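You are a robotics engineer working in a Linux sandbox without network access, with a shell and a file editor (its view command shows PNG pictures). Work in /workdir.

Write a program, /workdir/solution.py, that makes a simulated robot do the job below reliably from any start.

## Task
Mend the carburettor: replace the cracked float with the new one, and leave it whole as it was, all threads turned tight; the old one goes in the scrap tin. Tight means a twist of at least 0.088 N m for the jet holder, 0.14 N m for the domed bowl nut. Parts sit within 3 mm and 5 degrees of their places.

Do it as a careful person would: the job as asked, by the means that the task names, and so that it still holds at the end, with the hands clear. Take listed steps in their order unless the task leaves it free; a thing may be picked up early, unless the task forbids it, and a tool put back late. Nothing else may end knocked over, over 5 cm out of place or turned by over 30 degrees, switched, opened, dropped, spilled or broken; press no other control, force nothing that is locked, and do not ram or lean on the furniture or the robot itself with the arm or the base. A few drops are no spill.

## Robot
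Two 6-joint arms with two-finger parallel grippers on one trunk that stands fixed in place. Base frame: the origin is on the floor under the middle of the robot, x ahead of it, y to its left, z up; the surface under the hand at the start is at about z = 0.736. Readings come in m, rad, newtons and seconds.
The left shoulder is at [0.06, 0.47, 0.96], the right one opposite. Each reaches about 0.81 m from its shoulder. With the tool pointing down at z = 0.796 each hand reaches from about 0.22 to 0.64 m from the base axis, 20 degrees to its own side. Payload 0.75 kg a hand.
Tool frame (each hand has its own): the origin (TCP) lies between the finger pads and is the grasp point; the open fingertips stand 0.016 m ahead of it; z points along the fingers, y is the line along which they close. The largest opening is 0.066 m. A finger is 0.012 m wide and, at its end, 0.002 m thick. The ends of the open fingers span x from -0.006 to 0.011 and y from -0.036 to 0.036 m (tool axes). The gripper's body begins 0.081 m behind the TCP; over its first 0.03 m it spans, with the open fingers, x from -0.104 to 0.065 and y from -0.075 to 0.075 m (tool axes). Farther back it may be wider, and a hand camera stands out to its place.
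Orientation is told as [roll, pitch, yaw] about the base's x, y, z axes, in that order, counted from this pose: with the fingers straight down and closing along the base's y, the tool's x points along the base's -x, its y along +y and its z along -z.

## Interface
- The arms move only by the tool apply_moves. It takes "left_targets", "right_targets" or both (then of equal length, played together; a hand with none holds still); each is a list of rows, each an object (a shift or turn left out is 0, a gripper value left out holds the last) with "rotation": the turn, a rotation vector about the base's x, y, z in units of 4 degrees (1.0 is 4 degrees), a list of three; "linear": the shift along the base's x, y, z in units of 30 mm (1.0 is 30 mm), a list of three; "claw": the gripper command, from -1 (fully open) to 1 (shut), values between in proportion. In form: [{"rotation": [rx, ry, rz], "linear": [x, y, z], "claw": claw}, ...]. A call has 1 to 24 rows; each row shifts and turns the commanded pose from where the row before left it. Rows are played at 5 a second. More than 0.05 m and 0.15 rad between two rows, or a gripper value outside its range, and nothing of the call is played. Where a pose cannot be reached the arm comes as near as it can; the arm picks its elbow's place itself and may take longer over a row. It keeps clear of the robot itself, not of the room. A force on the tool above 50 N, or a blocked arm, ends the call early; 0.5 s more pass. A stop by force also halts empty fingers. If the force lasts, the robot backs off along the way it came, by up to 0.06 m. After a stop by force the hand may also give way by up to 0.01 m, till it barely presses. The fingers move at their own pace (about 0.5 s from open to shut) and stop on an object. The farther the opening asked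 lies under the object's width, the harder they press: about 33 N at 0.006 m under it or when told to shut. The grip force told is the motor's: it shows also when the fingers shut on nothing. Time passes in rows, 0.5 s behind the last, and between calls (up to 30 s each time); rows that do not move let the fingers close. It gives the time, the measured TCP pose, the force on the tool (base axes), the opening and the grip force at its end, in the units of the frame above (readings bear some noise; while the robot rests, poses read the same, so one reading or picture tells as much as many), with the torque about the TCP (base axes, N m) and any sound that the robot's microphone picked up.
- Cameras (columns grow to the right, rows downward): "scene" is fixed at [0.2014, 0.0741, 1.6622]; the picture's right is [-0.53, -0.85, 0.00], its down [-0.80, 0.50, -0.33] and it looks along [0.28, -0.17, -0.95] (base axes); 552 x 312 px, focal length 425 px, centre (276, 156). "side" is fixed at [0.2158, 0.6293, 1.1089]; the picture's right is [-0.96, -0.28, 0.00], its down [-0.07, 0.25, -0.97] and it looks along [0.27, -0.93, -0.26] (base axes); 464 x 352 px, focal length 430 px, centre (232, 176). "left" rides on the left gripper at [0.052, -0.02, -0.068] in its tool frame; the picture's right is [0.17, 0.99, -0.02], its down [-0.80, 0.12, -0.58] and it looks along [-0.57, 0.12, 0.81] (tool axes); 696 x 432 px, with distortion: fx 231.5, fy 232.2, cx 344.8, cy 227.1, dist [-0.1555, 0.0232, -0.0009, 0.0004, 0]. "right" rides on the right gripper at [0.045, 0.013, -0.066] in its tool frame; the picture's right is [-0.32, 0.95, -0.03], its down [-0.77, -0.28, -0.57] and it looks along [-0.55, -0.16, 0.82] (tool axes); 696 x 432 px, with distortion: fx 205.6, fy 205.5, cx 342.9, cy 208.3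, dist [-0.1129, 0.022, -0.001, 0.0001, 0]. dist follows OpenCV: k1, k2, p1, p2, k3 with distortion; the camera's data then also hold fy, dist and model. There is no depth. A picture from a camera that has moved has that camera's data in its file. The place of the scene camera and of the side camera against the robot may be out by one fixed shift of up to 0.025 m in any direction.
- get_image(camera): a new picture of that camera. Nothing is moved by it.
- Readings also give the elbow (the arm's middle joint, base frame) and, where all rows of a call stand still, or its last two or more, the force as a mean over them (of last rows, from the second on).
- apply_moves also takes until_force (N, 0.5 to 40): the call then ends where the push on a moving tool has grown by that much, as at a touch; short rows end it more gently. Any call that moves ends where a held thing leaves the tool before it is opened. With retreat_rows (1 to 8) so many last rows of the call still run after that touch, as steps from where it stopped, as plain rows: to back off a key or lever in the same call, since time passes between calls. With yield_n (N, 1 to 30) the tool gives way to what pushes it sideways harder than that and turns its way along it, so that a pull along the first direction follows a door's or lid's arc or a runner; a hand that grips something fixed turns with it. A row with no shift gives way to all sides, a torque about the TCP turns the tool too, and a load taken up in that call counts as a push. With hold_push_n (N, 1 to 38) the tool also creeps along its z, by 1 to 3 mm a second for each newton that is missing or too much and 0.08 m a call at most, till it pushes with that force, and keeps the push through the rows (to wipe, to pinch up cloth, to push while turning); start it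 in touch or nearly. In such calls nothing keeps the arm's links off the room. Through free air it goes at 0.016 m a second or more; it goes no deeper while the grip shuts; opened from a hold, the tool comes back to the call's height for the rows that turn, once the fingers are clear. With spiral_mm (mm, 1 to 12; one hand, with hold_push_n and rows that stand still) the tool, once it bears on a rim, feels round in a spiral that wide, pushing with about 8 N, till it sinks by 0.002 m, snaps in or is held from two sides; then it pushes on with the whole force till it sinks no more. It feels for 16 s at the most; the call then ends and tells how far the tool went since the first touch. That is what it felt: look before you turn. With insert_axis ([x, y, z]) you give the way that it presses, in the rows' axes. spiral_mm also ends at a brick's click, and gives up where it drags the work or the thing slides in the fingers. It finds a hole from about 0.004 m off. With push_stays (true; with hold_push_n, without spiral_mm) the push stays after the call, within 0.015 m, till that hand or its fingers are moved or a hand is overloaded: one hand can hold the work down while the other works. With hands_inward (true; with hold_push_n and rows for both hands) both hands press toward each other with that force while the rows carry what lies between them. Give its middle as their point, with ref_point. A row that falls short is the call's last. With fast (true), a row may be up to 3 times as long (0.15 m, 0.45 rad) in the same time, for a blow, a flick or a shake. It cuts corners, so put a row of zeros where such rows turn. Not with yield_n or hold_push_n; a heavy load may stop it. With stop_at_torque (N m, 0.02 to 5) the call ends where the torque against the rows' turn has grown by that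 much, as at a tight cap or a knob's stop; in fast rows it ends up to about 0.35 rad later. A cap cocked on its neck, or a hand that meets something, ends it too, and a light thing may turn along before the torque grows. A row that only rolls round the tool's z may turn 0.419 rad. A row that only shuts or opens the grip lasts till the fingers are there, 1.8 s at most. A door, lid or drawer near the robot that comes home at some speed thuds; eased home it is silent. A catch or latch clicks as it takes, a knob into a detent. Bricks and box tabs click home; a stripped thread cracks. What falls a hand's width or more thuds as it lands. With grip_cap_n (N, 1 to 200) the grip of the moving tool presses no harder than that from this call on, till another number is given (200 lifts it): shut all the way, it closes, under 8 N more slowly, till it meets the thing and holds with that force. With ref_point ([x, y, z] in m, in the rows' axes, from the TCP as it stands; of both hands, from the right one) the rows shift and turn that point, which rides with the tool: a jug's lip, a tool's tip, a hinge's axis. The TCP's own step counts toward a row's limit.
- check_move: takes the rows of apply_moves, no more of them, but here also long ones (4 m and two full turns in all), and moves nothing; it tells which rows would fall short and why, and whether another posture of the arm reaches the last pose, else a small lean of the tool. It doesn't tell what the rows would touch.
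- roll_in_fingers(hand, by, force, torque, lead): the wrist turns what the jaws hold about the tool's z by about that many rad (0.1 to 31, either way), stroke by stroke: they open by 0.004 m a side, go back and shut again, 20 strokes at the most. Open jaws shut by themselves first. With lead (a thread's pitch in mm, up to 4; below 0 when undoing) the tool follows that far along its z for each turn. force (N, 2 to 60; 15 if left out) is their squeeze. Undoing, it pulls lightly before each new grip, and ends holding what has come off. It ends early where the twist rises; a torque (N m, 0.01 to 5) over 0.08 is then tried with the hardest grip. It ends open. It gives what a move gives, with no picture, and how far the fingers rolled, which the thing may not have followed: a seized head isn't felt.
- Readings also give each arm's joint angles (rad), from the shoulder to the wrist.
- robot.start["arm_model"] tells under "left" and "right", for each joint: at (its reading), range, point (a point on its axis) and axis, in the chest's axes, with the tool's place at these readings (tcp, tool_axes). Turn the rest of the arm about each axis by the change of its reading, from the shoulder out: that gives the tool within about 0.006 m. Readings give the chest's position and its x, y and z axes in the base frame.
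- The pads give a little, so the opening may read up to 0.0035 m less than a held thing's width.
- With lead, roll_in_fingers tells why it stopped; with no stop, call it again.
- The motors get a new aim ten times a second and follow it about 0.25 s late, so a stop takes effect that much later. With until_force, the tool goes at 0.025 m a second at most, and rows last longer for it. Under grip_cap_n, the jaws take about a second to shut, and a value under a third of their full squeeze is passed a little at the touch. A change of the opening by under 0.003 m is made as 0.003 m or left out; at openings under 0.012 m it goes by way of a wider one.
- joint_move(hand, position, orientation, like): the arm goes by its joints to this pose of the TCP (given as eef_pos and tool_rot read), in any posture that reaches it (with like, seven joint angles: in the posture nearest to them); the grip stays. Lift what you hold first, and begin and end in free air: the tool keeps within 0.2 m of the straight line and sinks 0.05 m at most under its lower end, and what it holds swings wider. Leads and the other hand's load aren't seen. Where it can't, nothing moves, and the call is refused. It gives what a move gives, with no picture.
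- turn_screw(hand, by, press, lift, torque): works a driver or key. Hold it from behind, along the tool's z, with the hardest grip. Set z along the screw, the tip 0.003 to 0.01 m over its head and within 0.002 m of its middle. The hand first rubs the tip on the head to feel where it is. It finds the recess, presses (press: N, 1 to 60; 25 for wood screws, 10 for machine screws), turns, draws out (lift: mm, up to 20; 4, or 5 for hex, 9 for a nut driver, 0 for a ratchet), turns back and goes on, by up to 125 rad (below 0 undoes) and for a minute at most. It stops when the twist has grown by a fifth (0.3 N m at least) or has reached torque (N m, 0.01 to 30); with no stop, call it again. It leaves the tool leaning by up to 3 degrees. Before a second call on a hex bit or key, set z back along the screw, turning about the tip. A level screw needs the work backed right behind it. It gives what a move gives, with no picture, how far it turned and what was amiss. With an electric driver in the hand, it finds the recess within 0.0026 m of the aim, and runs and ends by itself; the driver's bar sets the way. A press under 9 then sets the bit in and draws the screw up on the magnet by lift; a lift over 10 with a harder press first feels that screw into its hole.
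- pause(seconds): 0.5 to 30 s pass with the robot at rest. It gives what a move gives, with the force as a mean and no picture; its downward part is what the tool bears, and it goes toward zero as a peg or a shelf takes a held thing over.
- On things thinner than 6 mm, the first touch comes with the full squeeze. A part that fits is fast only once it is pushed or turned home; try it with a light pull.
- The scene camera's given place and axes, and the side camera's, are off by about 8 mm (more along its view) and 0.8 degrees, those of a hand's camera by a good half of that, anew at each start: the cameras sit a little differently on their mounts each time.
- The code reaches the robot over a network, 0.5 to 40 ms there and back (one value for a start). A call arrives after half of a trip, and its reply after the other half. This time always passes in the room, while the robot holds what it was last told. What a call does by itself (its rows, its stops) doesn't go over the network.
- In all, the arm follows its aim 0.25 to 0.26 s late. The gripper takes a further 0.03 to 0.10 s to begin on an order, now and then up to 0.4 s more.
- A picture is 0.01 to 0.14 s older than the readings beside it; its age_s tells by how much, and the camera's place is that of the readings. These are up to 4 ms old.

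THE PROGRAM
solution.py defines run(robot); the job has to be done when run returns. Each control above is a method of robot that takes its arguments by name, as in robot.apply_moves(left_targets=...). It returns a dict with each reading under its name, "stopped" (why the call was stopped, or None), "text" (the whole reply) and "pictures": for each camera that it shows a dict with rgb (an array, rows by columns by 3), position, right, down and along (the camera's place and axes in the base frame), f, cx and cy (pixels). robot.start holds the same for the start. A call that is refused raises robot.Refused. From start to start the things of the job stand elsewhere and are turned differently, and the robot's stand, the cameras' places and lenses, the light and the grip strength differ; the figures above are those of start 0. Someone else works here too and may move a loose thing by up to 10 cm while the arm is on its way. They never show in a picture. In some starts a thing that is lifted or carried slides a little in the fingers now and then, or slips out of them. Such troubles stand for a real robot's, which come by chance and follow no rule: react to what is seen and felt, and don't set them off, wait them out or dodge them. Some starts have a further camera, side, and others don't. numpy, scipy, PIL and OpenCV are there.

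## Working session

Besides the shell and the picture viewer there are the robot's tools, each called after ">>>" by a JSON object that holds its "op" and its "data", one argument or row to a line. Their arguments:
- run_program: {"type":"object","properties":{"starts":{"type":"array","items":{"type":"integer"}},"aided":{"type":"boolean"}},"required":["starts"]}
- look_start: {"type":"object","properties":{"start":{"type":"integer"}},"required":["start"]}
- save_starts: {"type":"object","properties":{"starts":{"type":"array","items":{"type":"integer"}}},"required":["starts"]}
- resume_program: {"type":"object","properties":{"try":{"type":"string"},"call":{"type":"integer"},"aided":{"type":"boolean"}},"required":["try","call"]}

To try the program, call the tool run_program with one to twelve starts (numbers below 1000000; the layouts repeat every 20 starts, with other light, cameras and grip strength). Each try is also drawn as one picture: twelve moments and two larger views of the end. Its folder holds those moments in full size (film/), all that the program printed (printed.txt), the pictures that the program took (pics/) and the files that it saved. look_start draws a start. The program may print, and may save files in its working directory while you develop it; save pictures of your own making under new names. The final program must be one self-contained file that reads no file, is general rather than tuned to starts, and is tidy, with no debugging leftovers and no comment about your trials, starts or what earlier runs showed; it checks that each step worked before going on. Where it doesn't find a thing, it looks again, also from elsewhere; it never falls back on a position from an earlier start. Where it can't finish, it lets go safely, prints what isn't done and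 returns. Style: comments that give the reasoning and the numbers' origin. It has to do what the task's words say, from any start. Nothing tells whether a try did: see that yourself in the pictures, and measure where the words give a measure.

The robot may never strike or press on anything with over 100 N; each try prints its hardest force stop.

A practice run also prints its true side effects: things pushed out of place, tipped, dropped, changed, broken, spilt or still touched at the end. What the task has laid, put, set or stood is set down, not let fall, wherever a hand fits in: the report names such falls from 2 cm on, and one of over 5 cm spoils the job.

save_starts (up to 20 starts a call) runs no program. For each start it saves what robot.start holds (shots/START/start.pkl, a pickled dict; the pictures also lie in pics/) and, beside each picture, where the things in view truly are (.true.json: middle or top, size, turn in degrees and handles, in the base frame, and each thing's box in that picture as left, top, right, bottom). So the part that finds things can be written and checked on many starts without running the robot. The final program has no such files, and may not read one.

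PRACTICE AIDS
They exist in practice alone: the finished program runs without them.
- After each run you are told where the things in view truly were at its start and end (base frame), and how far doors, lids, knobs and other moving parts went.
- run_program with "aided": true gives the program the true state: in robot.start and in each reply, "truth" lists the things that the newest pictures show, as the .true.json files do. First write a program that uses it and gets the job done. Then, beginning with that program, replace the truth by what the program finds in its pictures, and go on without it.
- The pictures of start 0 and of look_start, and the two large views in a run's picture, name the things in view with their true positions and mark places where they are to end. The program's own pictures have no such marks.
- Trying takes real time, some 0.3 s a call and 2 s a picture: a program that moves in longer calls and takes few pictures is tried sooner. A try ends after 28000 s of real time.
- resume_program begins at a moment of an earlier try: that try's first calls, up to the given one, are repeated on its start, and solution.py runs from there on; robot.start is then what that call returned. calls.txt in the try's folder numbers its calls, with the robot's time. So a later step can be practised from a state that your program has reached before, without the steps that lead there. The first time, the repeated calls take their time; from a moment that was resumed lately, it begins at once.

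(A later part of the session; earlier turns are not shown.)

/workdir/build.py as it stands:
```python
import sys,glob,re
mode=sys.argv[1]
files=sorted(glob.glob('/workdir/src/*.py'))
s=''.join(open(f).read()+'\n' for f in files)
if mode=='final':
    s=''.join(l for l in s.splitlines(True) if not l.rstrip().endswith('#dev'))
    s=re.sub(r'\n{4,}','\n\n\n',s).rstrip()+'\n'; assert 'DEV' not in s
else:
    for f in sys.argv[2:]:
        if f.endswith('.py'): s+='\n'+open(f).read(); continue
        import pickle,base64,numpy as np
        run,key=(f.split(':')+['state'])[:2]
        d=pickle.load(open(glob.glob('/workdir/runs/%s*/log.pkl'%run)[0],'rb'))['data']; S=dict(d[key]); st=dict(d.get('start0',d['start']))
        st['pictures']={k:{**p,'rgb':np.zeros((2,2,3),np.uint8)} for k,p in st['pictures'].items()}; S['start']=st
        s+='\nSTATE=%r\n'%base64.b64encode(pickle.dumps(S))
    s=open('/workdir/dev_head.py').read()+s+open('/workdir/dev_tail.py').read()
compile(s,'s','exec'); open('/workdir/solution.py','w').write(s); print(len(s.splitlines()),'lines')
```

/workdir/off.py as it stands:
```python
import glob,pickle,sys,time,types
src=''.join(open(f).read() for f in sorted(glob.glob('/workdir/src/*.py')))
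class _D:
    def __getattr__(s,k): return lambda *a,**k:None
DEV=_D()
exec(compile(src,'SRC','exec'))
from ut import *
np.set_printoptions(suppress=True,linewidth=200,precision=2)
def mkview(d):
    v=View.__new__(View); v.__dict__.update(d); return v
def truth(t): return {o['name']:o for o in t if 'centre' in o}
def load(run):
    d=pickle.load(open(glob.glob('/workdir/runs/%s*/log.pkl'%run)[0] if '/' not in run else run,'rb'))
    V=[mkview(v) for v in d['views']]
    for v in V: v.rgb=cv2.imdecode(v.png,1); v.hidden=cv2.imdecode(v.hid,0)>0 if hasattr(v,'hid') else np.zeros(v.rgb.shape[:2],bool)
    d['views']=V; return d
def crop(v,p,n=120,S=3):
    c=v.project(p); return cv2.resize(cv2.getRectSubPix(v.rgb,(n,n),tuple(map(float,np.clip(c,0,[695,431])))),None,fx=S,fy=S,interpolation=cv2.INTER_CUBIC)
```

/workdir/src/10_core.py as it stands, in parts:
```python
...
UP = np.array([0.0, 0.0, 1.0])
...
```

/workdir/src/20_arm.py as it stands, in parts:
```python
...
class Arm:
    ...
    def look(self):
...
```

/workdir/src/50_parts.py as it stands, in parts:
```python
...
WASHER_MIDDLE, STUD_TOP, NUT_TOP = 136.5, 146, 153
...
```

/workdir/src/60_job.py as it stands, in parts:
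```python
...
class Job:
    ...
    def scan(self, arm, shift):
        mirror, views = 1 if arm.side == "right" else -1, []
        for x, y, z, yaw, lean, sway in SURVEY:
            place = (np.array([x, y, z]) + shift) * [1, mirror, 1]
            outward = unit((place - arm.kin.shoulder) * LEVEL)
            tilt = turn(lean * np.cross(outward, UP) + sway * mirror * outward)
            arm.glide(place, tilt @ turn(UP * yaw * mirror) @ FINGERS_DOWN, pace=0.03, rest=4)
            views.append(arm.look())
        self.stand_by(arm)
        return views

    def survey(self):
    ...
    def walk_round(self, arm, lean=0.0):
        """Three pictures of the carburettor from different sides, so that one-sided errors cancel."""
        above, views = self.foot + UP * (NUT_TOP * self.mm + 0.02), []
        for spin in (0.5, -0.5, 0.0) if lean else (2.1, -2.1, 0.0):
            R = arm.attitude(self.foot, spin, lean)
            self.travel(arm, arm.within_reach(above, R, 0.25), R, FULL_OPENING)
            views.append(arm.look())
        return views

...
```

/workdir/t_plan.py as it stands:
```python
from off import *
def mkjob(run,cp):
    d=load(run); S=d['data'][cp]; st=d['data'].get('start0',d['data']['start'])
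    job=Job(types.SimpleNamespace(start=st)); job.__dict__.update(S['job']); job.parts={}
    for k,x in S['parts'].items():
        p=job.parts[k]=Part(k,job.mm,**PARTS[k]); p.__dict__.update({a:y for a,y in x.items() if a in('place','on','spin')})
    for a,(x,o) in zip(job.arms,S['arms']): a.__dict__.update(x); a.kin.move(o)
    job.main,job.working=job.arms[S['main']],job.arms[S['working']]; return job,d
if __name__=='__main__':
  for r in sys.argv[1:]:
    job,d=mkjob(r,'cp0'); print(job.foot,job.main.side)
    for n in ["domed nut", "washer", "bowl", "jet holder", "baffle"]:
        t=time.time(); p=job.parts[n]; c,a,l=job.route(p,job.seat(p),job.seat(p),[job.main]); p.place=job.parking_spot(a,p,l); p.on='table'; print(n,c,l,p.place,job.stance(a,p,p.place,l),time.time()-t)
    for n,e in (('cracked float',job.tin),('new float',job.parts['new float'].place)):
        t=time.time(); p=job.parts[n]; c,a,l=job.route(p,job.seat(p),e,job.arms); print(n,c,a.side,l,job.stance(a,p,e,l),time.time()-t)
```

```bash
    def inspect(self, arm, part):
        """Whether the part is on the stud; notes its height there, and that it is not home if that is wrong."""
        views, part.on = self.walk_round(arm), "stud"
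        rims = part.rims[:1] if part.turns else part.rims[:2 if part.name == "baffle" else 1]
        rises = np.arange(0, STUD_TOP * self.mm - part.seat + 0.003, 0.003)
        places, scores = max((search(views, rims, self.seat(part) + UP * rise, 0.012) for rise in rises),
                             key=lambda found: found[1].max() - 5 * found[0][0, 2])      # the seat is the likeliest
        place, share = fit(views, rims, places[scores.argmax()], [0.002, 0.002, 0.002, 0.0003], 0.002)
        DEV.note("inspect", (place - self.seat(part)) * 1e3, scores.max(), share)  #dev
        if scores.max() < 0.6:
            part.on, part.home = None, False
            return False
        part.place, part.home = place, part.home and place[2] < self.seat(part)[2] + 0.003
        return True

    def things(self, but):
        """Upright cylinders (foot, radius, height) round what stands on the table."""
        return ([(self.foot, 0.072, 0.025), (self.foot, 0.06, 0.09), (self.foot, 0.03, 0.155), (self.tin, 0.066, 0.025)]
                + [(p.place, p.radius, p.height) for p in self.parts.values() if p.on == "table" and p is not but])

    def vantages(self, arm, place, spin=0.0, lean=0.0):
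        """Pictures from high over a place, then from six spots round it."""
        for offset in [np.zeros(3), *circles([(0.11, 0)], 6)]:
            spot = place + offset
            spot[0] = np.clip(spot[0], 0.27, 0.52)          # between the robot's trunk and the leaflet
            R = arm.attitude(spot, spin, lean)
            self.travel(arm, self.overhead(arm, spot, R), R, None if arm.load else FULL_OPENING)
            yield arm.look(), offset

    def sight(self, views, part, centre, radius):
        """Score and place of a part that lies on the table or on the board."""
        found = []
        for level in (0, self.board[2][2]):
            places, scores = search(views, part.rims, np.r_[centre[:2], self.table + level], radius)
            scores -= 0.1 * ((outside(places, *self.board) < part.radius / 2) != (level > 0))
            for other in self.parts.values():
                if other is not part and other.on == "table":
                    scores[norm((places - other.place) * LEVEL) < other.radius + 0.005] = 0
            for view in views:                              # the tall carburettor covers places far behind it
                body = cover(view, [self.foot + circles([(0.03, 0.03), (0.03, 0.15)])])
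                scores[sample(np.float32(body), view.project(places)[:, None].reshape(-1, 1, 2)[:32000])[:, 0].nonzero()] -= 0
            found.append((scores.max(), places[scores.argmax()]))
        score, place = max(found, key=lambda option: option[0])
        place = fit(views[-1:], part.rims, place, [0.003, 0.003, 1e-5, 0.0004])[0]
        DEV.note("seen", (place - part.place) * 1e3, *[float(f[0]) for f in found])  #dev
        return score, place

    def look_for(self, arm, part, lean=0.0):
        """Find a part on the table or in the tin, up to 10 cm (and more from the later vantages) from where it was."""
        for view, offset in self.vantages(arm, part.place, 0.0, lean):
            for radius in (0.015, 0.13):
                score, place = self.sight([view], part, part.place + offset * (radius > 0.1), radius)
                if score > 0.7:
                    in_tin = outside(place, self.tin, self.tin_yaw, TIN_SIZE * self.mm) < 0
                    part.place, part.on = place, "tin" if in_tin else "table"
                    return view
        raise Trouble("the %s cannot be found" % part.name)

    def locate_tin(self, arm, part, lean):
        for _ in range(3):
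            for view, _ in self.vantages(arm, self.tin, self.stance(arm, part, self.tin, lean)[1], lean):
                score, tin, yaw = find_tin([view], self.tin, 0.13, TIN_SIZE * self.mm)
                DEV.note("tin", float(score), (tin - self.tin) * 1e3)  #dev
                if score > 0.35:
                    break
            else:
                raise Trouble("the scrap tin cannot be found")
            moved, self.tin, self.tin_yaw = norm(tin - self.tin), tin, yaw
            if moved < 0.012:
                return

    # ------------------------------------------------------------ moving about

    def withdraw(self):
        """Lift the working hand clear and put both arms to their own sides."""
        if self.working:
            self.working.glide(self.overhead(self.working, self.working.p, self.working.R), self.working.R)
        for arm in [self.working] if self.working else self.arms:
            self.stand_by(arm)
        self.working = None

    def travel(self, arm, place, R, opening=None):
        """Go to a pose by way of a level that is above everything, and come to rest there."""
        if self.working not in (None, arm):
            self.withdraw()
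        self.working = arm
        if norm((place - arm.p) * LEVEL) > 0.012:
            for waypoint, axes in ((arm.p, arm.R), (place, R)):
                waypoint = self.overhead(arm, waypoint, axes)
                arm.glide(waypoint, axes)
                arm.settle(waypoint, axes, 0.006)
            arm.refresh()
        elif place[2] < arm.p[2] - 0.05:                    # turn the hand while it is still high
            arm.glide(self.overhead(arm, place, R), R)
        arm.glide(place, R, pace=0.012)
        arm.settle(place, R, 0.002, 0.004)
        arm.steady(opening=opening)

    def overhead(self, arm, place, R):
        return arm.within_reach(np.r_[place[:2], self.table + NUT_TOP * self.mm + 0.03], R, 0.4)

    def clearance(self, part, place, R):
        """Least gap between the open hand, round a part at a place, and what stands about."""
        hand = [corner for corners in finger_solids(part.opening) for corner in corners]
        hand += itertools.product(np.linspace(-0.104, 0.065, 9), np.linspace(-0.075, 0.075, 8), (-0.081, -0.12, -0.16))
        hand = place + UP * part.hold + (np.array(hand) - UP * TIP) @ R.T
        return min((np.maximum(norm((hand - at) * LEVEL) - radius, hand[:, 2] - at[2] - height).min()
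                    for at, radius, height in self.things(part) if norm((place - at) * LEVEL) > 0.02), default=1.0)

    def stance(self, arm, part, place, lean):
        """The cost and the spin of the best way for this arm to hold a part at a place with this lean."""
        best = (np.inf, 0.0)
        for spin in (0, 0.3, -0.3, 0.6, -0.6) + (() if lean else (1, -1, 1.5, -1.5, 2, -2, 2.6, -2.6)):
            R = arm.attitude(place, spin, lean)
            high = np.r_[place[:2], self.table + STUD_TOP * self.mm + 0.012 + part.hold]
            q = arm.kin.posture(high - R[:, 2] * TIP, R)
            if q is not None and arm.kin.allows(q) and q[2] > 0.25:
                gap = self.clearance(part, place, R)
                cost = lean + 0.1 * abs(spin) + 2 * max(0.75 - q[2], 0) + 30 * max(0.015 - gap, 0) + 300 * max(-gap, 0)
                best = min(best, (cost, spin))
        return best

    def route(self, part, places):
        """The arm and lean that best serve all these places. Small parts are left to the main arm, held upright."""
        leans = np.radians(np.arange(0, 41, 5)) if part.rest is None else [0.0]
        arms = self.arms if "float" in part.name else [self.main]
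        cost, arm, lean = min(((sum(self.stance(arm, part, place, lean)[0] for place in places), arm, lean)
                               for arm in arms for lean in leans), key=lambda way: way[0] + 0.1 * (way[1] is not self.main))
        DEV.note("route", arm.side, lean, cost)  #dev
        if cost == np.inf:
            raise Trouble("the %s is out of reach" % part.name)
        return arm, lean

    def parking_spot(self, arm, part, lean):
        """Bare table at easy reach (0.42 m from the shoulder), near the carburettor but clear of trunk and leaflet."""
        need = max(part.radius, part.opening / 2) + 0.025
        free = self.room > need
        for at, radius, height in self.things(part):
            free &= norm((self.spots - at) * LEVEL) > need + radius + min(max(height, part.height), 0.05)
        spots = self.spots[free]
        cost = (np.abs(norm((spots - arm.kin.shoulder) * LEVEL) - 0.42) + 0.3 * norm(spots - self.foot)
                + 3 * np.maximum(0.19 - norm(spots - self.foot), 0)
                + 2 * np.maximum(spots[:, 0] - self.foot[0] - 0.08, 0) + 2 * np.maximum(0.3 - spots[:, 0], 0))
        for spot in spots[np.argsort(cost)][:100]:
            if self.stance(arm, part, spot, lean)[0] < lean + 0.3:
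                return spot
        raise Trouble("there is no free place for the %s" % part.name)

    # ------------------------------------------------------------ taking and setting down

    def grasp(self, arm, part, R):
        """Close on a part from just above it. Where its height is too unsure, the fingertips first feel for it."""
        by_touch = part.rest is not None and (part.on != "stud" or not part.hold)
        # A leaning fingertip's lowest corner hangs lower, by its 8 mm half width times the lean.
        goal = part.place + UP * (part.rest if by_touch else part.hold + 0.008 * norm(R[:2, 2]))
        arm.release(part.width + 0.009 if by_touch and not part.turns else part.opening)
        if by_touch:
            arm.creep(goal - 0.012 * UP, R, step=0.0015)
            arm.bear(3 if not part.hold else 1)
        elif arm.creep(goal, R):
            arm.settle(np.r_[goal[:2], max(goal[2], arm.p[2] - 0.001)], R)
            arm.steady()
        else:
            arm.bear(0)
        miss = arm.p - goal
        DEV.st(arm, goal, "pre-grip")  #dev
        if miss[2] > (0.006 if by_touch else 0.003) or norm(miss[:2]) > 0.002:
            raise Mishap("the fingers did not get round the %s" % part.name)
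        if by_touch and part.on != "stud":
            part.place = part.place + miss * UP
        arm.grip(part.squeeze)
        DEV.st(arm, goal, "gripped")  #dev
        if not -0.004 < arm.width - part.width < 0.003:     # the pads give up to 3.5 mm
            raise Mishap("the fingers missed the %s" % part.name)
        arm.carry(part)
        DEV.snap(arm)  #dev

    def rise(self, arm, part):
        """Open, and go straight up till the fingers are clear of the part and the stud."""
        top = max(arm.p[2], part.place[2] + part.height)
        if norm((arm.p - self.foot) * LEVEL) < 0.03:
            top = max(top, self.table + STUD_TOP * self.mm)
        line, R = arm.tcp + arm.R[:, 2] * arm.tip, arm.R
        arm.release(part.opening)
        DEV.st(arm, line, "released")  #dev
        arm.creep(arm.within_reach(np.r_[line[:2], top + 0.008], R, 0.25), R, step=0.004, limit=8)

    def let_go(self, arm, part, on):
        """Take the pressure off first, or the opening fingers would drag the part."""
        arm.bear(1)
        part.place, part.on = arm.p.copy(), on
        self.rise(arm, part)

    def set_down(self, arm, part, lean, on):
        DEV.mark("set " + part.name)  #dev
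        if on == "tin":
            self.locate_tin(arm, part, lean)
        place = self.tin + UP * TIN_FLOOR * self.mm if on == "tin" else self.parking_spot(arm, part, lean)
        R = arm.attitude(place, self.stance(arm, part, place, lean)[1], lean)
        self.travel(arm, place + UP * (0.035 if on == "tin" else 0.022), R)
        DEV.snap(arm)  #dev
        if arm.creep(place - 0.014 * UP, R):
            raise Trouble("nothing took the %s's weight" % part.name)
        DEV.st(arm, place, "down")  #dev
        self.let_go(arm, part, on)
        DEV.snap(arm)  #dev

    def pick_up(self, arm, part, lean):
        DEV.mark("pick " + part.name)  #dev
        was, from_above = part.place, self.look_for(arm, part, lean)
        if norm(part.place - was) > 0.02:
            raise Mishap("the %s has been moved" % part.name)
        R = arm.attitude(part.place, self.stance(arm, part, part.place, lean)[1], lean)
        self.travel(arm, part.place + UP * (part.height + 0.015), R, FULL_OPENING)
        score, place = self.sight([from_above, arm.look()], part, part.place, 0.015)
        if score < 0.55:
            raise Mishap("the %s has been moved" % part.name)
        part.place = place
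        self.grasp(arm, part, R)
        arm.creep(arm.p + 0.008 * UP, R, step=0.004, limit=8)

    # ------------------------------------------------------------ on and off the stud

    def draw_off(self, arm, R):
        above = self.foot + UP * (STUD_TOP * self.mm + 0.01)
        free = arm.creep(above, R, step=0.003, limit=4.5)
        DEV.st(arm, above, "drawn", free)  #dev
        DEV.snap(arm)  #dev
        return free

    def take_off(self, arm, part, lean):
        DEV.mark("take " + part.name)  #dev
        R, part.home = arm.attitude(self.foot, 0.0, lean), False
        part.place = np.r_[self.foot[:2], part.place[2]]
        if part.turns:
            return self.unscrew(arm, part)
        self.grasp(arm, part, R)
        if not self.draw_off(arm, R):
            self.thread_on(arm, part, R)
            self.let_go(arm, part, "stud")
            raise Mishap("the %s sticks on the stud" % part.name)

    def feel_for_hole(self, arm, centre, R):
        """Slide round in widening circles, bearing down lightly, till the part sinks."""
        top = arm.p[2]
        arm.bear(4)
        for radius, count in ((0.0, 2), (0.0012, 8), (0.0024, 12), (0.0036, 16)):
            for offset in circles([(radius, 0)], count):
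                arm.nudge(0.8 * (centre + offset - arm.p) * LEVEL + np.clip(arm.force[2] - 5, -3, 6) * 0.0003 * UP, R)
                if arm.p[2] < top - 0.0013:
                    DEV.st(arm, centre, "sank", radius)  #dev
                    return True
        return False

    def thread_on(self, arm, part, R):
        """Lower the held part over the stud till it rests on its seat, or a nut on its thread."""
        goal = self.seat(part) + UP * part.turns * PITCH
        # Left standing on the stud's tip the domed nut is only 2.5 mm too high; the other parts 5 mm or more.
        line, margin = goal - 0.008 * UP, 0.0014 if part.name == "domed nut" else 0.003
        for _ in range(4):
            arm.creep(line, R, step=0.002)
            DEV.st(arm, goal, "contact")  #dev
            DEV.snap(arm)  #dev
            if arm.p[2] < goal[2] + margin:
                return arm.p[2] > goal[2] - 0.004
            if not self.feel_for_hole(arm, line, R):
                return False
            line[:2] = arm.p[:2]
        return False

    def put_on(self, arm, part, lean):
        DEV.mark("put " + part.name)  #dev
        R = arm.attitude(self.foot, 2.6 if part.turns else 0.0, lean)       # wound back for a long first stroke
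        self.travel(arm, arm.within_reach(self.foot + UP * (STUD_TOP * self.mm + 0.016), R, 0.2), R)
        DEV.snap(arm)  #dev
        if not self.thread_on(arm, part, R):
            raise Mishap("the %s did not go over the stud" % part.name)
        if part.turns:
            self.screw_down(arm, part)
        else:
            self.let_go(arm, part, "stud")
        part.home = True

    # ------------------------------------------------------------ threads

    def regrip(self, arm, part, end, squeeze):
        """Open, roll by whole sixths toward one end (+1, -1) of the wrist's range, centre and grip again."""
        arm.release(part.opening + 0.004)
        arm.roll(end * SIXTH * np.floor((ROLL_END - end * arm.aim[5]) / SIXTH), fast=True)
        goal = part.place + UP * part.hold
        arm.settle(goal, arm.upright(), 0.0008)
        arm.steady()
        arm.grip(squeeze)
        DEV.st(arm, goal, "regrip")  #dev
        if abs(arm.width - part.width) > 0.004:
            raise Mishap("the fingers missed the %s" % part.name)

    def face_flats(self, arm, part):
        """Feel the hexagon's width at three angles and turn the fingers to where it is least."""
        widths = []
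        for _ in range(3):
            arm.grip(10)
            widths.append(arm.width)
            arm.release(part.opening)
            arm.roll(SIXTH / 3)
        widest = np.angle(np.dot(widths, np.exp(2j * np.pi * np.arange(3) / 3))) / 6
        DEV.note("flats", np.array(widths) * 1e3, widest)  #dev
        arm.roll(widest - SIXTH / 2)

    def unscrew(self, arm, part):
        arm.release(part.opening)
        arm.creep(part.place + UP * part.hold, arm.upright())
        arm.steady()
        self.face_flats(arm, part)
        turns, start, free = 0.0, part.place[2], self.seat(part)[2] + part.turns * PITCH
        while turns < part.turns + 4:
            self.regrip(arm, part, 1, part.squeeze if turns else HARD_GRIP)
            if not turns:
                arm.bear(8)         # keeps the loose body from turning along while the thread breaks free
            before = arm.q[5]
            arm.roll(-ROLL_END - arm.aim[5])
            turns += (before - arm.q[5]) / (2 * np.pi)
            part.place[2] = min(start + turns * PITCH, free)
            DEV.st(arm, self.seat(part), "undone", turns)  #dev
            arm.bear(1)
            if turns > part.turns + 0.9:
                arm.carry(part)
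                DEV.snap(arm)  #dev
                if self.draw_off(arm, arm.upright()):
                    return
                arm.bear(0)
                arm.carry(None)
        raise Mishap("the %s does not come off" % part.name)

    def screw_down(self, arm, part):
        """Run the nut down its thread, in short steps near the end, till the twist rises; then tighten it."""
        turns, twists = 0.0, []
        part.place, part.on = self.seat(part) + UP * part.turns * PITCH, "stud"
        arm.carry(None)
        while turns < part.turns + 3:
            arm.bear(5)
            while arm.aim[5] < ROLL_END - 0.2:
                step = min(0.4 if turns < part.turns - 1.5 else 0.14, ROLL_END - 0.1 - arm.aim[5])
                arm.roll(step)
                turns += step / (2 * np.pi)
                part.place = self.seat(part) + UP * max(part.turns - turns, 0) * PITCH
                twists.append(arm.moment[2])
                idle = np.median(twists)                    # what the wrist's own friction reads
                if len(twists) > 4 and twists[-1] > idle + 0.06 and arm.twist() > idle + 0.06:
                    DEV.note("snug after", turns, np.array(twists[-4:]) - idle, arm.moment[2] - idle, idle)  #dev
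                    return self.tighten(arm, part, idle)
            DEV.st(arm, self.seat(part), "done up", turns, np.array(twists[-20:]).max())  #dev
            arm.bear(1)
            self.regrip(arm, part, -1, part.squeeze)
        raise Mishap("the %s does not get tight" % part.name)

    def tighten(self, arm, part, idle):
        """Go 0.07 N m past the figure asked, over twice the reading's error, and hold the loose body down."""
        part.place = self.seat(part)
        arm.bear(1)
        self.regrip(arm, part, -1, HARD_GRIP)
        arm.bear(12)
        twists = [0.0]
        while min(twists[-2:]) < part.torque + 0.07 and len(twists) < 18:       # 0.008 N m more for each degree
            arm.roll(0.04, rest=0)
            twists.append(arm.twist() - idle)
        DEV.note("twists", np.array(twists))  #dev
        DEV.st(arm, self.seat(part), "tight")  #dev
        arm.bear(1)
        DEV.snap(arm)  #dev
        if min(twists[-2:]) < part.torque + 0.03:
            raise Mishap("the %s does not get tight" % part.name)
        self.rise(arm, part)

    # ------------------------------------------------------------ the steps

    def back_off(self, part):
        """Get the hand out of a mishap: put down what it still holds, else just open and rise."""
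        arm = self.working
        if arm.load:
            lean = np.arcsin(norm(arm.R[:2, 2]))
            if norm((arm.p - self.foot) * LEVEL) < 0.03:
                arm.bear(0)
                if not self.draw_off(arm, arm.R):
                    return self.let_go(arm, part, "stud")
            self.set_down(arm, part, lean if lean > 0.05 else 0.0, "table")
        else:
            self.rise(arm, part)

    def move(self, name, to):
        """Bring a part to the table, the tin or the stud, and see that it is there; go on from wherever it is."""
        part, reason = self.parts[name], "the %s does not stay in its place" % name
        for _ in range(8):
            self.locate_body(self.main)
            goals = {"table": [], "tin": [self.tin], "stud": [self.seat(part)]}[to]
            arm, lean = self.route(part, [part.place] + goals)
            if arm is not self.main or lean:
                self.locate_body(arm, lean)
            try:
                (self.take_off if part.on == "stud" else self.pick_up)(arm, part, lean)
                if to == "stud":
                    self.put_on(arm, part, lean)
                else:
                    self.set_down(arm, part, lean, to)
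            except Mishap as mishap:
                reason = str(mishap)
                DEV.note("MISHAP", reason, arm.p * 1e3)  #dev
                DEV.snap(arm)  #dev
                self.back_off(part)
            if norm((part.place - self.foot) * LEVEL) > 0.03 or not self.inspect(self.main, part):
                self.look_for(arm, part, lean)
            if part.on == to and (part.home or to != "stud"):
                return
        raise Trouble(reason)


OUTER_PARTS = ["domed nut", "washer", "bowl", "jet holder", "baffle"]
STEPS = ([(name, "table") for name in OUTER_PARTS] + [("cracked float", "tin"), ("new float", "stud")]
         + [(name, "stud") for name in reversed(OUTER_PARTS)])


def run(robot):
    job = Job(robot)
    job.survey()
    job.touch_off(job.main)
    for n, step in enumerate(STEPS):
        DEV.checkpoint(job, n)  #dev
        job.move(*step)
    job.withdraw()
    DEV.note("DONE")  #dev
E
python3 - <<'E'
p='/workdir/src/60_job.py'; s=open(p).read()
s=s.replace('''            for view in views:                              # the tall carburettor covers places far behind it
                body = cover(view, [self.foot + circles([(0.03, 0.03), (0.03, 0.15)])])
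                scores[sample(np.float32(body), view.project(places)[:, None].reshape(-1, 1, 2)[:32000])[:, 0].nonzero()] -= 0
''','')
s=s.replace('''        found = []
        for level in (0, self''','''        found = []
        for view in views:
            view.hidden = view.hidden | cover(view, [self.foot + circles([(0.03, 0.03), (0.03, 0.13), (0.01, 0.15)])])
        for level in (0, self''')
open(p,'w').write(s)
p='/workdir/src/40_vision.py'; s=open(p).read()
s=s.replace('''        cv2.fillConvexPoly(mask, cv2.convexHull(pixels[pixels[:, 0] > -999].round().astype(np.int32)), 1)
''','''        pixels = pixels[pixels[:, 0] > -999].round().astype(np.int32)
        if len(pixels) > 2:
            cv2.fillConvexPoly(mask, cv2.convexHull(pixels), 1)
''')
open(p,'w').write(s)
p='/workdir/src/50_parts.py'; s=open(p).read()
s=s.replace("TIN_SIZE, TIN_FLOOR, BOARD_SIZE = (105, 95, 25), 4, (218, 168, 8)","TIN_SIZE, TIN_FLOOR, BOARD_SIZE = np.array([105, 95, 25]), 4, np.array([218, 168, 8])")
s=s.replace("STUD_RINGS = ","WASHER_EDGE = [([(10.3, -1.5), (10.3, 1.5)], \"red\", (-0.6, 1))]\nSTUD_RINGS = ")
open(p,'w').write(s)
p='/workdir/src/20_arm.py'; s=open(p).read()
s=s.replace('''    def carry(self, part):''','''    def shift_frame(self, shift):
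        self.kin.move(shift)
        self.take(self.reply)

    def carry(self, part):''')
s=s.replace('''    def posture(self, p, R):
        return self.kin.posture(p - R @ self.point, R)
''','''    def upright(self):
        return turn(np.cross(self.R[:, 2], -UP)) @ self.R

    def posture(self, p, R):
        return self.kin.posture(p - R @ self.point, R)

    def within_reach(self, p, R, bend):
        """The point, drawn in toward the shoulder till the elbow keeps that bend (rad)."""
        for _ in range(150):
            q = self.posture(p, R)
            if q is not None and q[2] > bend:
                break
            p = p - 0.002 * unit((p - self.kin.shoulder) * LEVEL)
        return p
''')
s=s.replace('''        return self.play(steps, **options)

    def roll''','''        if self.play(steps, **options):
            raise Mishap("the %s arm was stopped on its way" % self.side)

    def roll''')
s=s.replace('''    def grip(self, force):''','''    def twist(self):
        """The torque against a tightening turn, as the mean of three readings."""
        readings = []
        for _ in range(3):
            self.play([])
            readings.append(self.moment[2])
        return np.mean(readings)

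    def grip(self, force):''')
open(p,'w').write(s)
p='/workdir/resume.py'; s=open(p).read()
s=s.replace("for n,(step,name) in enumerate(job.steps()):","for n,step in enumerate(STEPS):").replace("step(name)","job.move(*step)").replace("'spin','turned'","'home'")
s+="    job.withdraw(); DEV.note('DONE')\n"
open(p,'w').write(s)
E
cat > /tmp/t.py <<'E'
import sys; sys.path.insert(0,'/workdir')
import off; from off import *
from t_plan import mkjob
off.DEV.note=lambda *a: print('   ',*a)
job,d=mkjob('019_start35','cp6'); V=d['views']
job.board=Plan(V[:13],job.table+.008).board(job.parts['new float'].place,BOARD_SIZE*job.mm); print(job.board)
print(Plan(V[:13],job.table).room()[1].max())
def vs(n,k=3): return [v for v in V if v.call<=n][-k:]
p=job.parts['cracked float']
for n in (1056,1061,1065,1070): job.sight(vs(n,1),p,p.place,.015)
for k in ('new float','jet holder','domed nut'):
    p=job.parts[k]; t=time.time(); job.sight(vs(1070,1),p,p.place,.13); print(k,time.time()-t)
for n,k in ((69,'domed nut'),(321,'domed nut'),(1070,'new float'),(1195,'new float'),(1195,'baffle'),(908,'baffle'),(781,'baffle'),(1352,'baffle'),(1352,'jet holder'),(1657,'jet holder'),(1657,'bowl'),(1817,'bowl'),(1817,'washer'),(1927,'washer'),(908,'cracked float'),(1070,'cracked float')):
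    job.walk_round=lambda *a: vs(n); print(n,k,end=''); job.inspect(job.main,job.parts[k])
job.parts['bowl'].on='table'; job.body_in(vs(1070),.02); job.body_in(vs(1070,1),.02)
print(job.route(job.parts['new float'],[job.foot]),job.parking_spot(job.main,job.parts['bowl'],0))
M=np.array([c['m'][2] for c in d['calls'][1940:2280] if 'm' in c]); print(M.std(),np.diff(M).std()/1.41)
E
python3 /tmp/t.py
```

```text
(array([ 0.37, -0.39,  0.75]), np.float64(1.4660765716752369), array([0.21, 0.16, 0.01]))
0.21038060747131612
    seen [ 1.8   2.   -4.69] 0.9416664441426594 0.8442439874013264
    seen [-0.36  1.51 -4.69] 1.0 0.9
    seen [-13.8   -5.4   -4.69] 0.0 -0.1
    seen [ 0.8   2.22 -4.69] 0.5225441001710438 0.3676882709775653
    seen [ 0.72  1.16 -0.  ] 0.7248047885440646 0.7746475651150659
new float 0.6439168453216553
    seen [-1.07 -0.02 -2.28] 0.9654423395792644 0.8676954746246338
jet holder 0.654364824295044
    seen [-1.06  1.48 -1.83] 0.9936573505401611 0.8678471088409424
domed nut 0.3732755184173584
69 domed nut    inspect [0.04 0.06 0.71] 0.9583322207132975 0.8611111111111112
321 domed nut    inspect [-0.58  3.3   1.19] 0.5443186892403497 0.3402777777777778
1070 new float    inspect [11.44  3.47  0.16] 0.06762491332160103 0.3076923076923077
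1195 new float    inspect [-0.55 -0.27  0.28] 0.858823193444146 0.8541666666666666
1195 baffle    inspect [  1.38 -11.28  -0.97] 0.3632331411871645 0.2916666666666667
908 baffle    inspect [  2.1  -10.33  -0.02] 0.40614114080866176 0.4027777777777778
781 baffle    inspect [-0.06 -0.09 -0.36] 0.831728027926551 0.8993055555555556
1352 baffle    inspect [-0.4  -0.6   1.96] 0.5567804045147365 0.5833333333333334
1352 jet holder    inspect [ 5.61 -0.76 -1.2 ] 0.34174884027904934 0.2638888888888889
1657 jet holder    inspect [ 0.76 -1.39 -0.71] 0.8377715746561686 0.5694444444444444
1657 bowl    inspect [ 2.77  4.98 -0.52] 0.5221599870257907 0.2986111111111111
1817 bowl    inspect [ 1.   -1.07 -1.17] 0.8558447096082901 0.6736111111111112
1817 washer    inspect [-4.95  0.87  1.85] 0.09737248884307013 0.11805555555555555
1927 washer    inspect [ 0.37 -2.09 -0.2 ] 1.0 0.9236111111111112
908 cracked float    inspect [-0.31  0.25 -1.19] 0.9965603086683484 0.7222222222222222
1070 cracked float    inspect [ 7.59  9.02 38.64] 0.34685491411774255 0.22727272727272727
    body [10.05 14.26 -3.05] 0.2396474706715551 0.3333333333333333
    body [ -8.14 -19.5    0.05] 0.1814660397204724 0.30303030303030304
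    route right 0.0 0.0
(<off.Arm object at 0x7f8d5dea7380>, np.float64(0.0)) [ 0.45 -0.62  0.75]
0.026649379849572146 0.02159152478498702
```

```bash
cd /workdir && python3 - <<'E'
p='/workdir/src/60_job.py'; s=open(p).read()
s=s.replace('''        views, part.on = self.walk_round(arm), "stud"
        rims = part.rims[:1] if part.turns else part.rims[:2 if part.name == "baffle" else 1]
''','''        views, rims, part.on = self.walk_round(arm), part.rims[:1], "stud"
''').replace("UP * rise, 0.012)","UP * rise, 0.007)").replace("if scores.max() < 0.6:\n            part.on","if scores.max() < (0.55 if part.home else 0.65):\n            part.on")
s=s.replace('''        above, views = self.foot + UP * (NUT_TOP * self.mm + 0.02), []
''','''        above, views = self.foot + UP * (NUT_TOP * self.mm + 0.02), []
        if self.last_round and self.last_round[-1].motors is arm.motors and not lean:
            views, self.last_round = self.last_round, None          # the hand has not moved since
            return views
''').replace('''            views.append(arm.look())
        return views

    def landmark''','''            views.append(arm.look())
        return views

    def landmark''').replace('''        self.working = None

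    # ---''','''        self.working, self.last_round = None, None

    # ---''',1).replace('''        rises = np.arange(0, STUD''','''        self.last_round = views
        rises = np.arange(0, STUD''')
open(p,'w').write(s)
E
sed -i 's/^for n in (1056.*$//; s/^for k in (.new float.,.jet holder.,.domed nut.):/for k in ():/' /tmp/t.py; python3 /tmp/t.py | cut -c1-70; python3 build.py dev
```

```text
(array([ 0.37, -0.39,  0.75]), np.float64(1.4660765716752369), array([
0.21038060747131612
69 domed nut    inspect [0.03 0.08 0.73] 0.9519281652238635 0.86111111
321 domed nut    inspect [-0.76  3.2   0.72] 0.5351555877261692 0.3263
1070 new float    inspect [0.67 4.63 1.45] 0.3613243235482109 0.5
1195 new float    inspect [-0.54 -0.28  0.31] 0.8632332748836941 0.854
1195 baffle    inspect [ 5.25 -3.85 14.16] 0.6223166916105483 0.4375
908 baffle    inspect [ 6.25 -4.08 14.71] 0.6801553434795804 0.4930555
781 baffle    inspect [-0.08 -0.19 -0.12] 0.9661987092759875 0.9097222
1352 baffle    inspect [-0.4  -0.38  2.07] 0.7838135560353597 0.708333
1352 jet holder    inspect [ 4.08 -1.69  3.12] 0.3620432184802161 0.25
1657 jet holder    inspect [ 0.78 -1.39 -0.67] 0.833033561706543 0.569
1657 bowl    inspect [ 2.62  1.14 -0.21] 0.5247081518173218 0.36805555
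1817 bowl    inspect [ 1.01 -1.05 -1.16] 0.8649172253078884 0.66666666
1817 washer    inspect [-4.95  0.96  1.67] 0.09750691387388442 0.13194
1927 washer    inspect [ 0.38 -2.08 -0.19] 1.0 0.9236111111111112
908 cracked float    inspect [-0.29  0.27 -1.2 ] 0.9964113765292697 0.
1070 cracked float    inspect [ 1.19  0.36 -6.58] 0.6647351582845051 0
    body [-0.09  0.05  1.17] 0.9600311670547876 1.0
    body [-0.47  0.28  1.02] 0.9737677940955529 1.0
    route right 0.0 0.0
(<off.Arm object at 0x7fc5bc49f380>, np.float64(0.0)) [ 0.45 -0.62  0.
0.026649379849572146 0.02159152478498702
1480 lines
```

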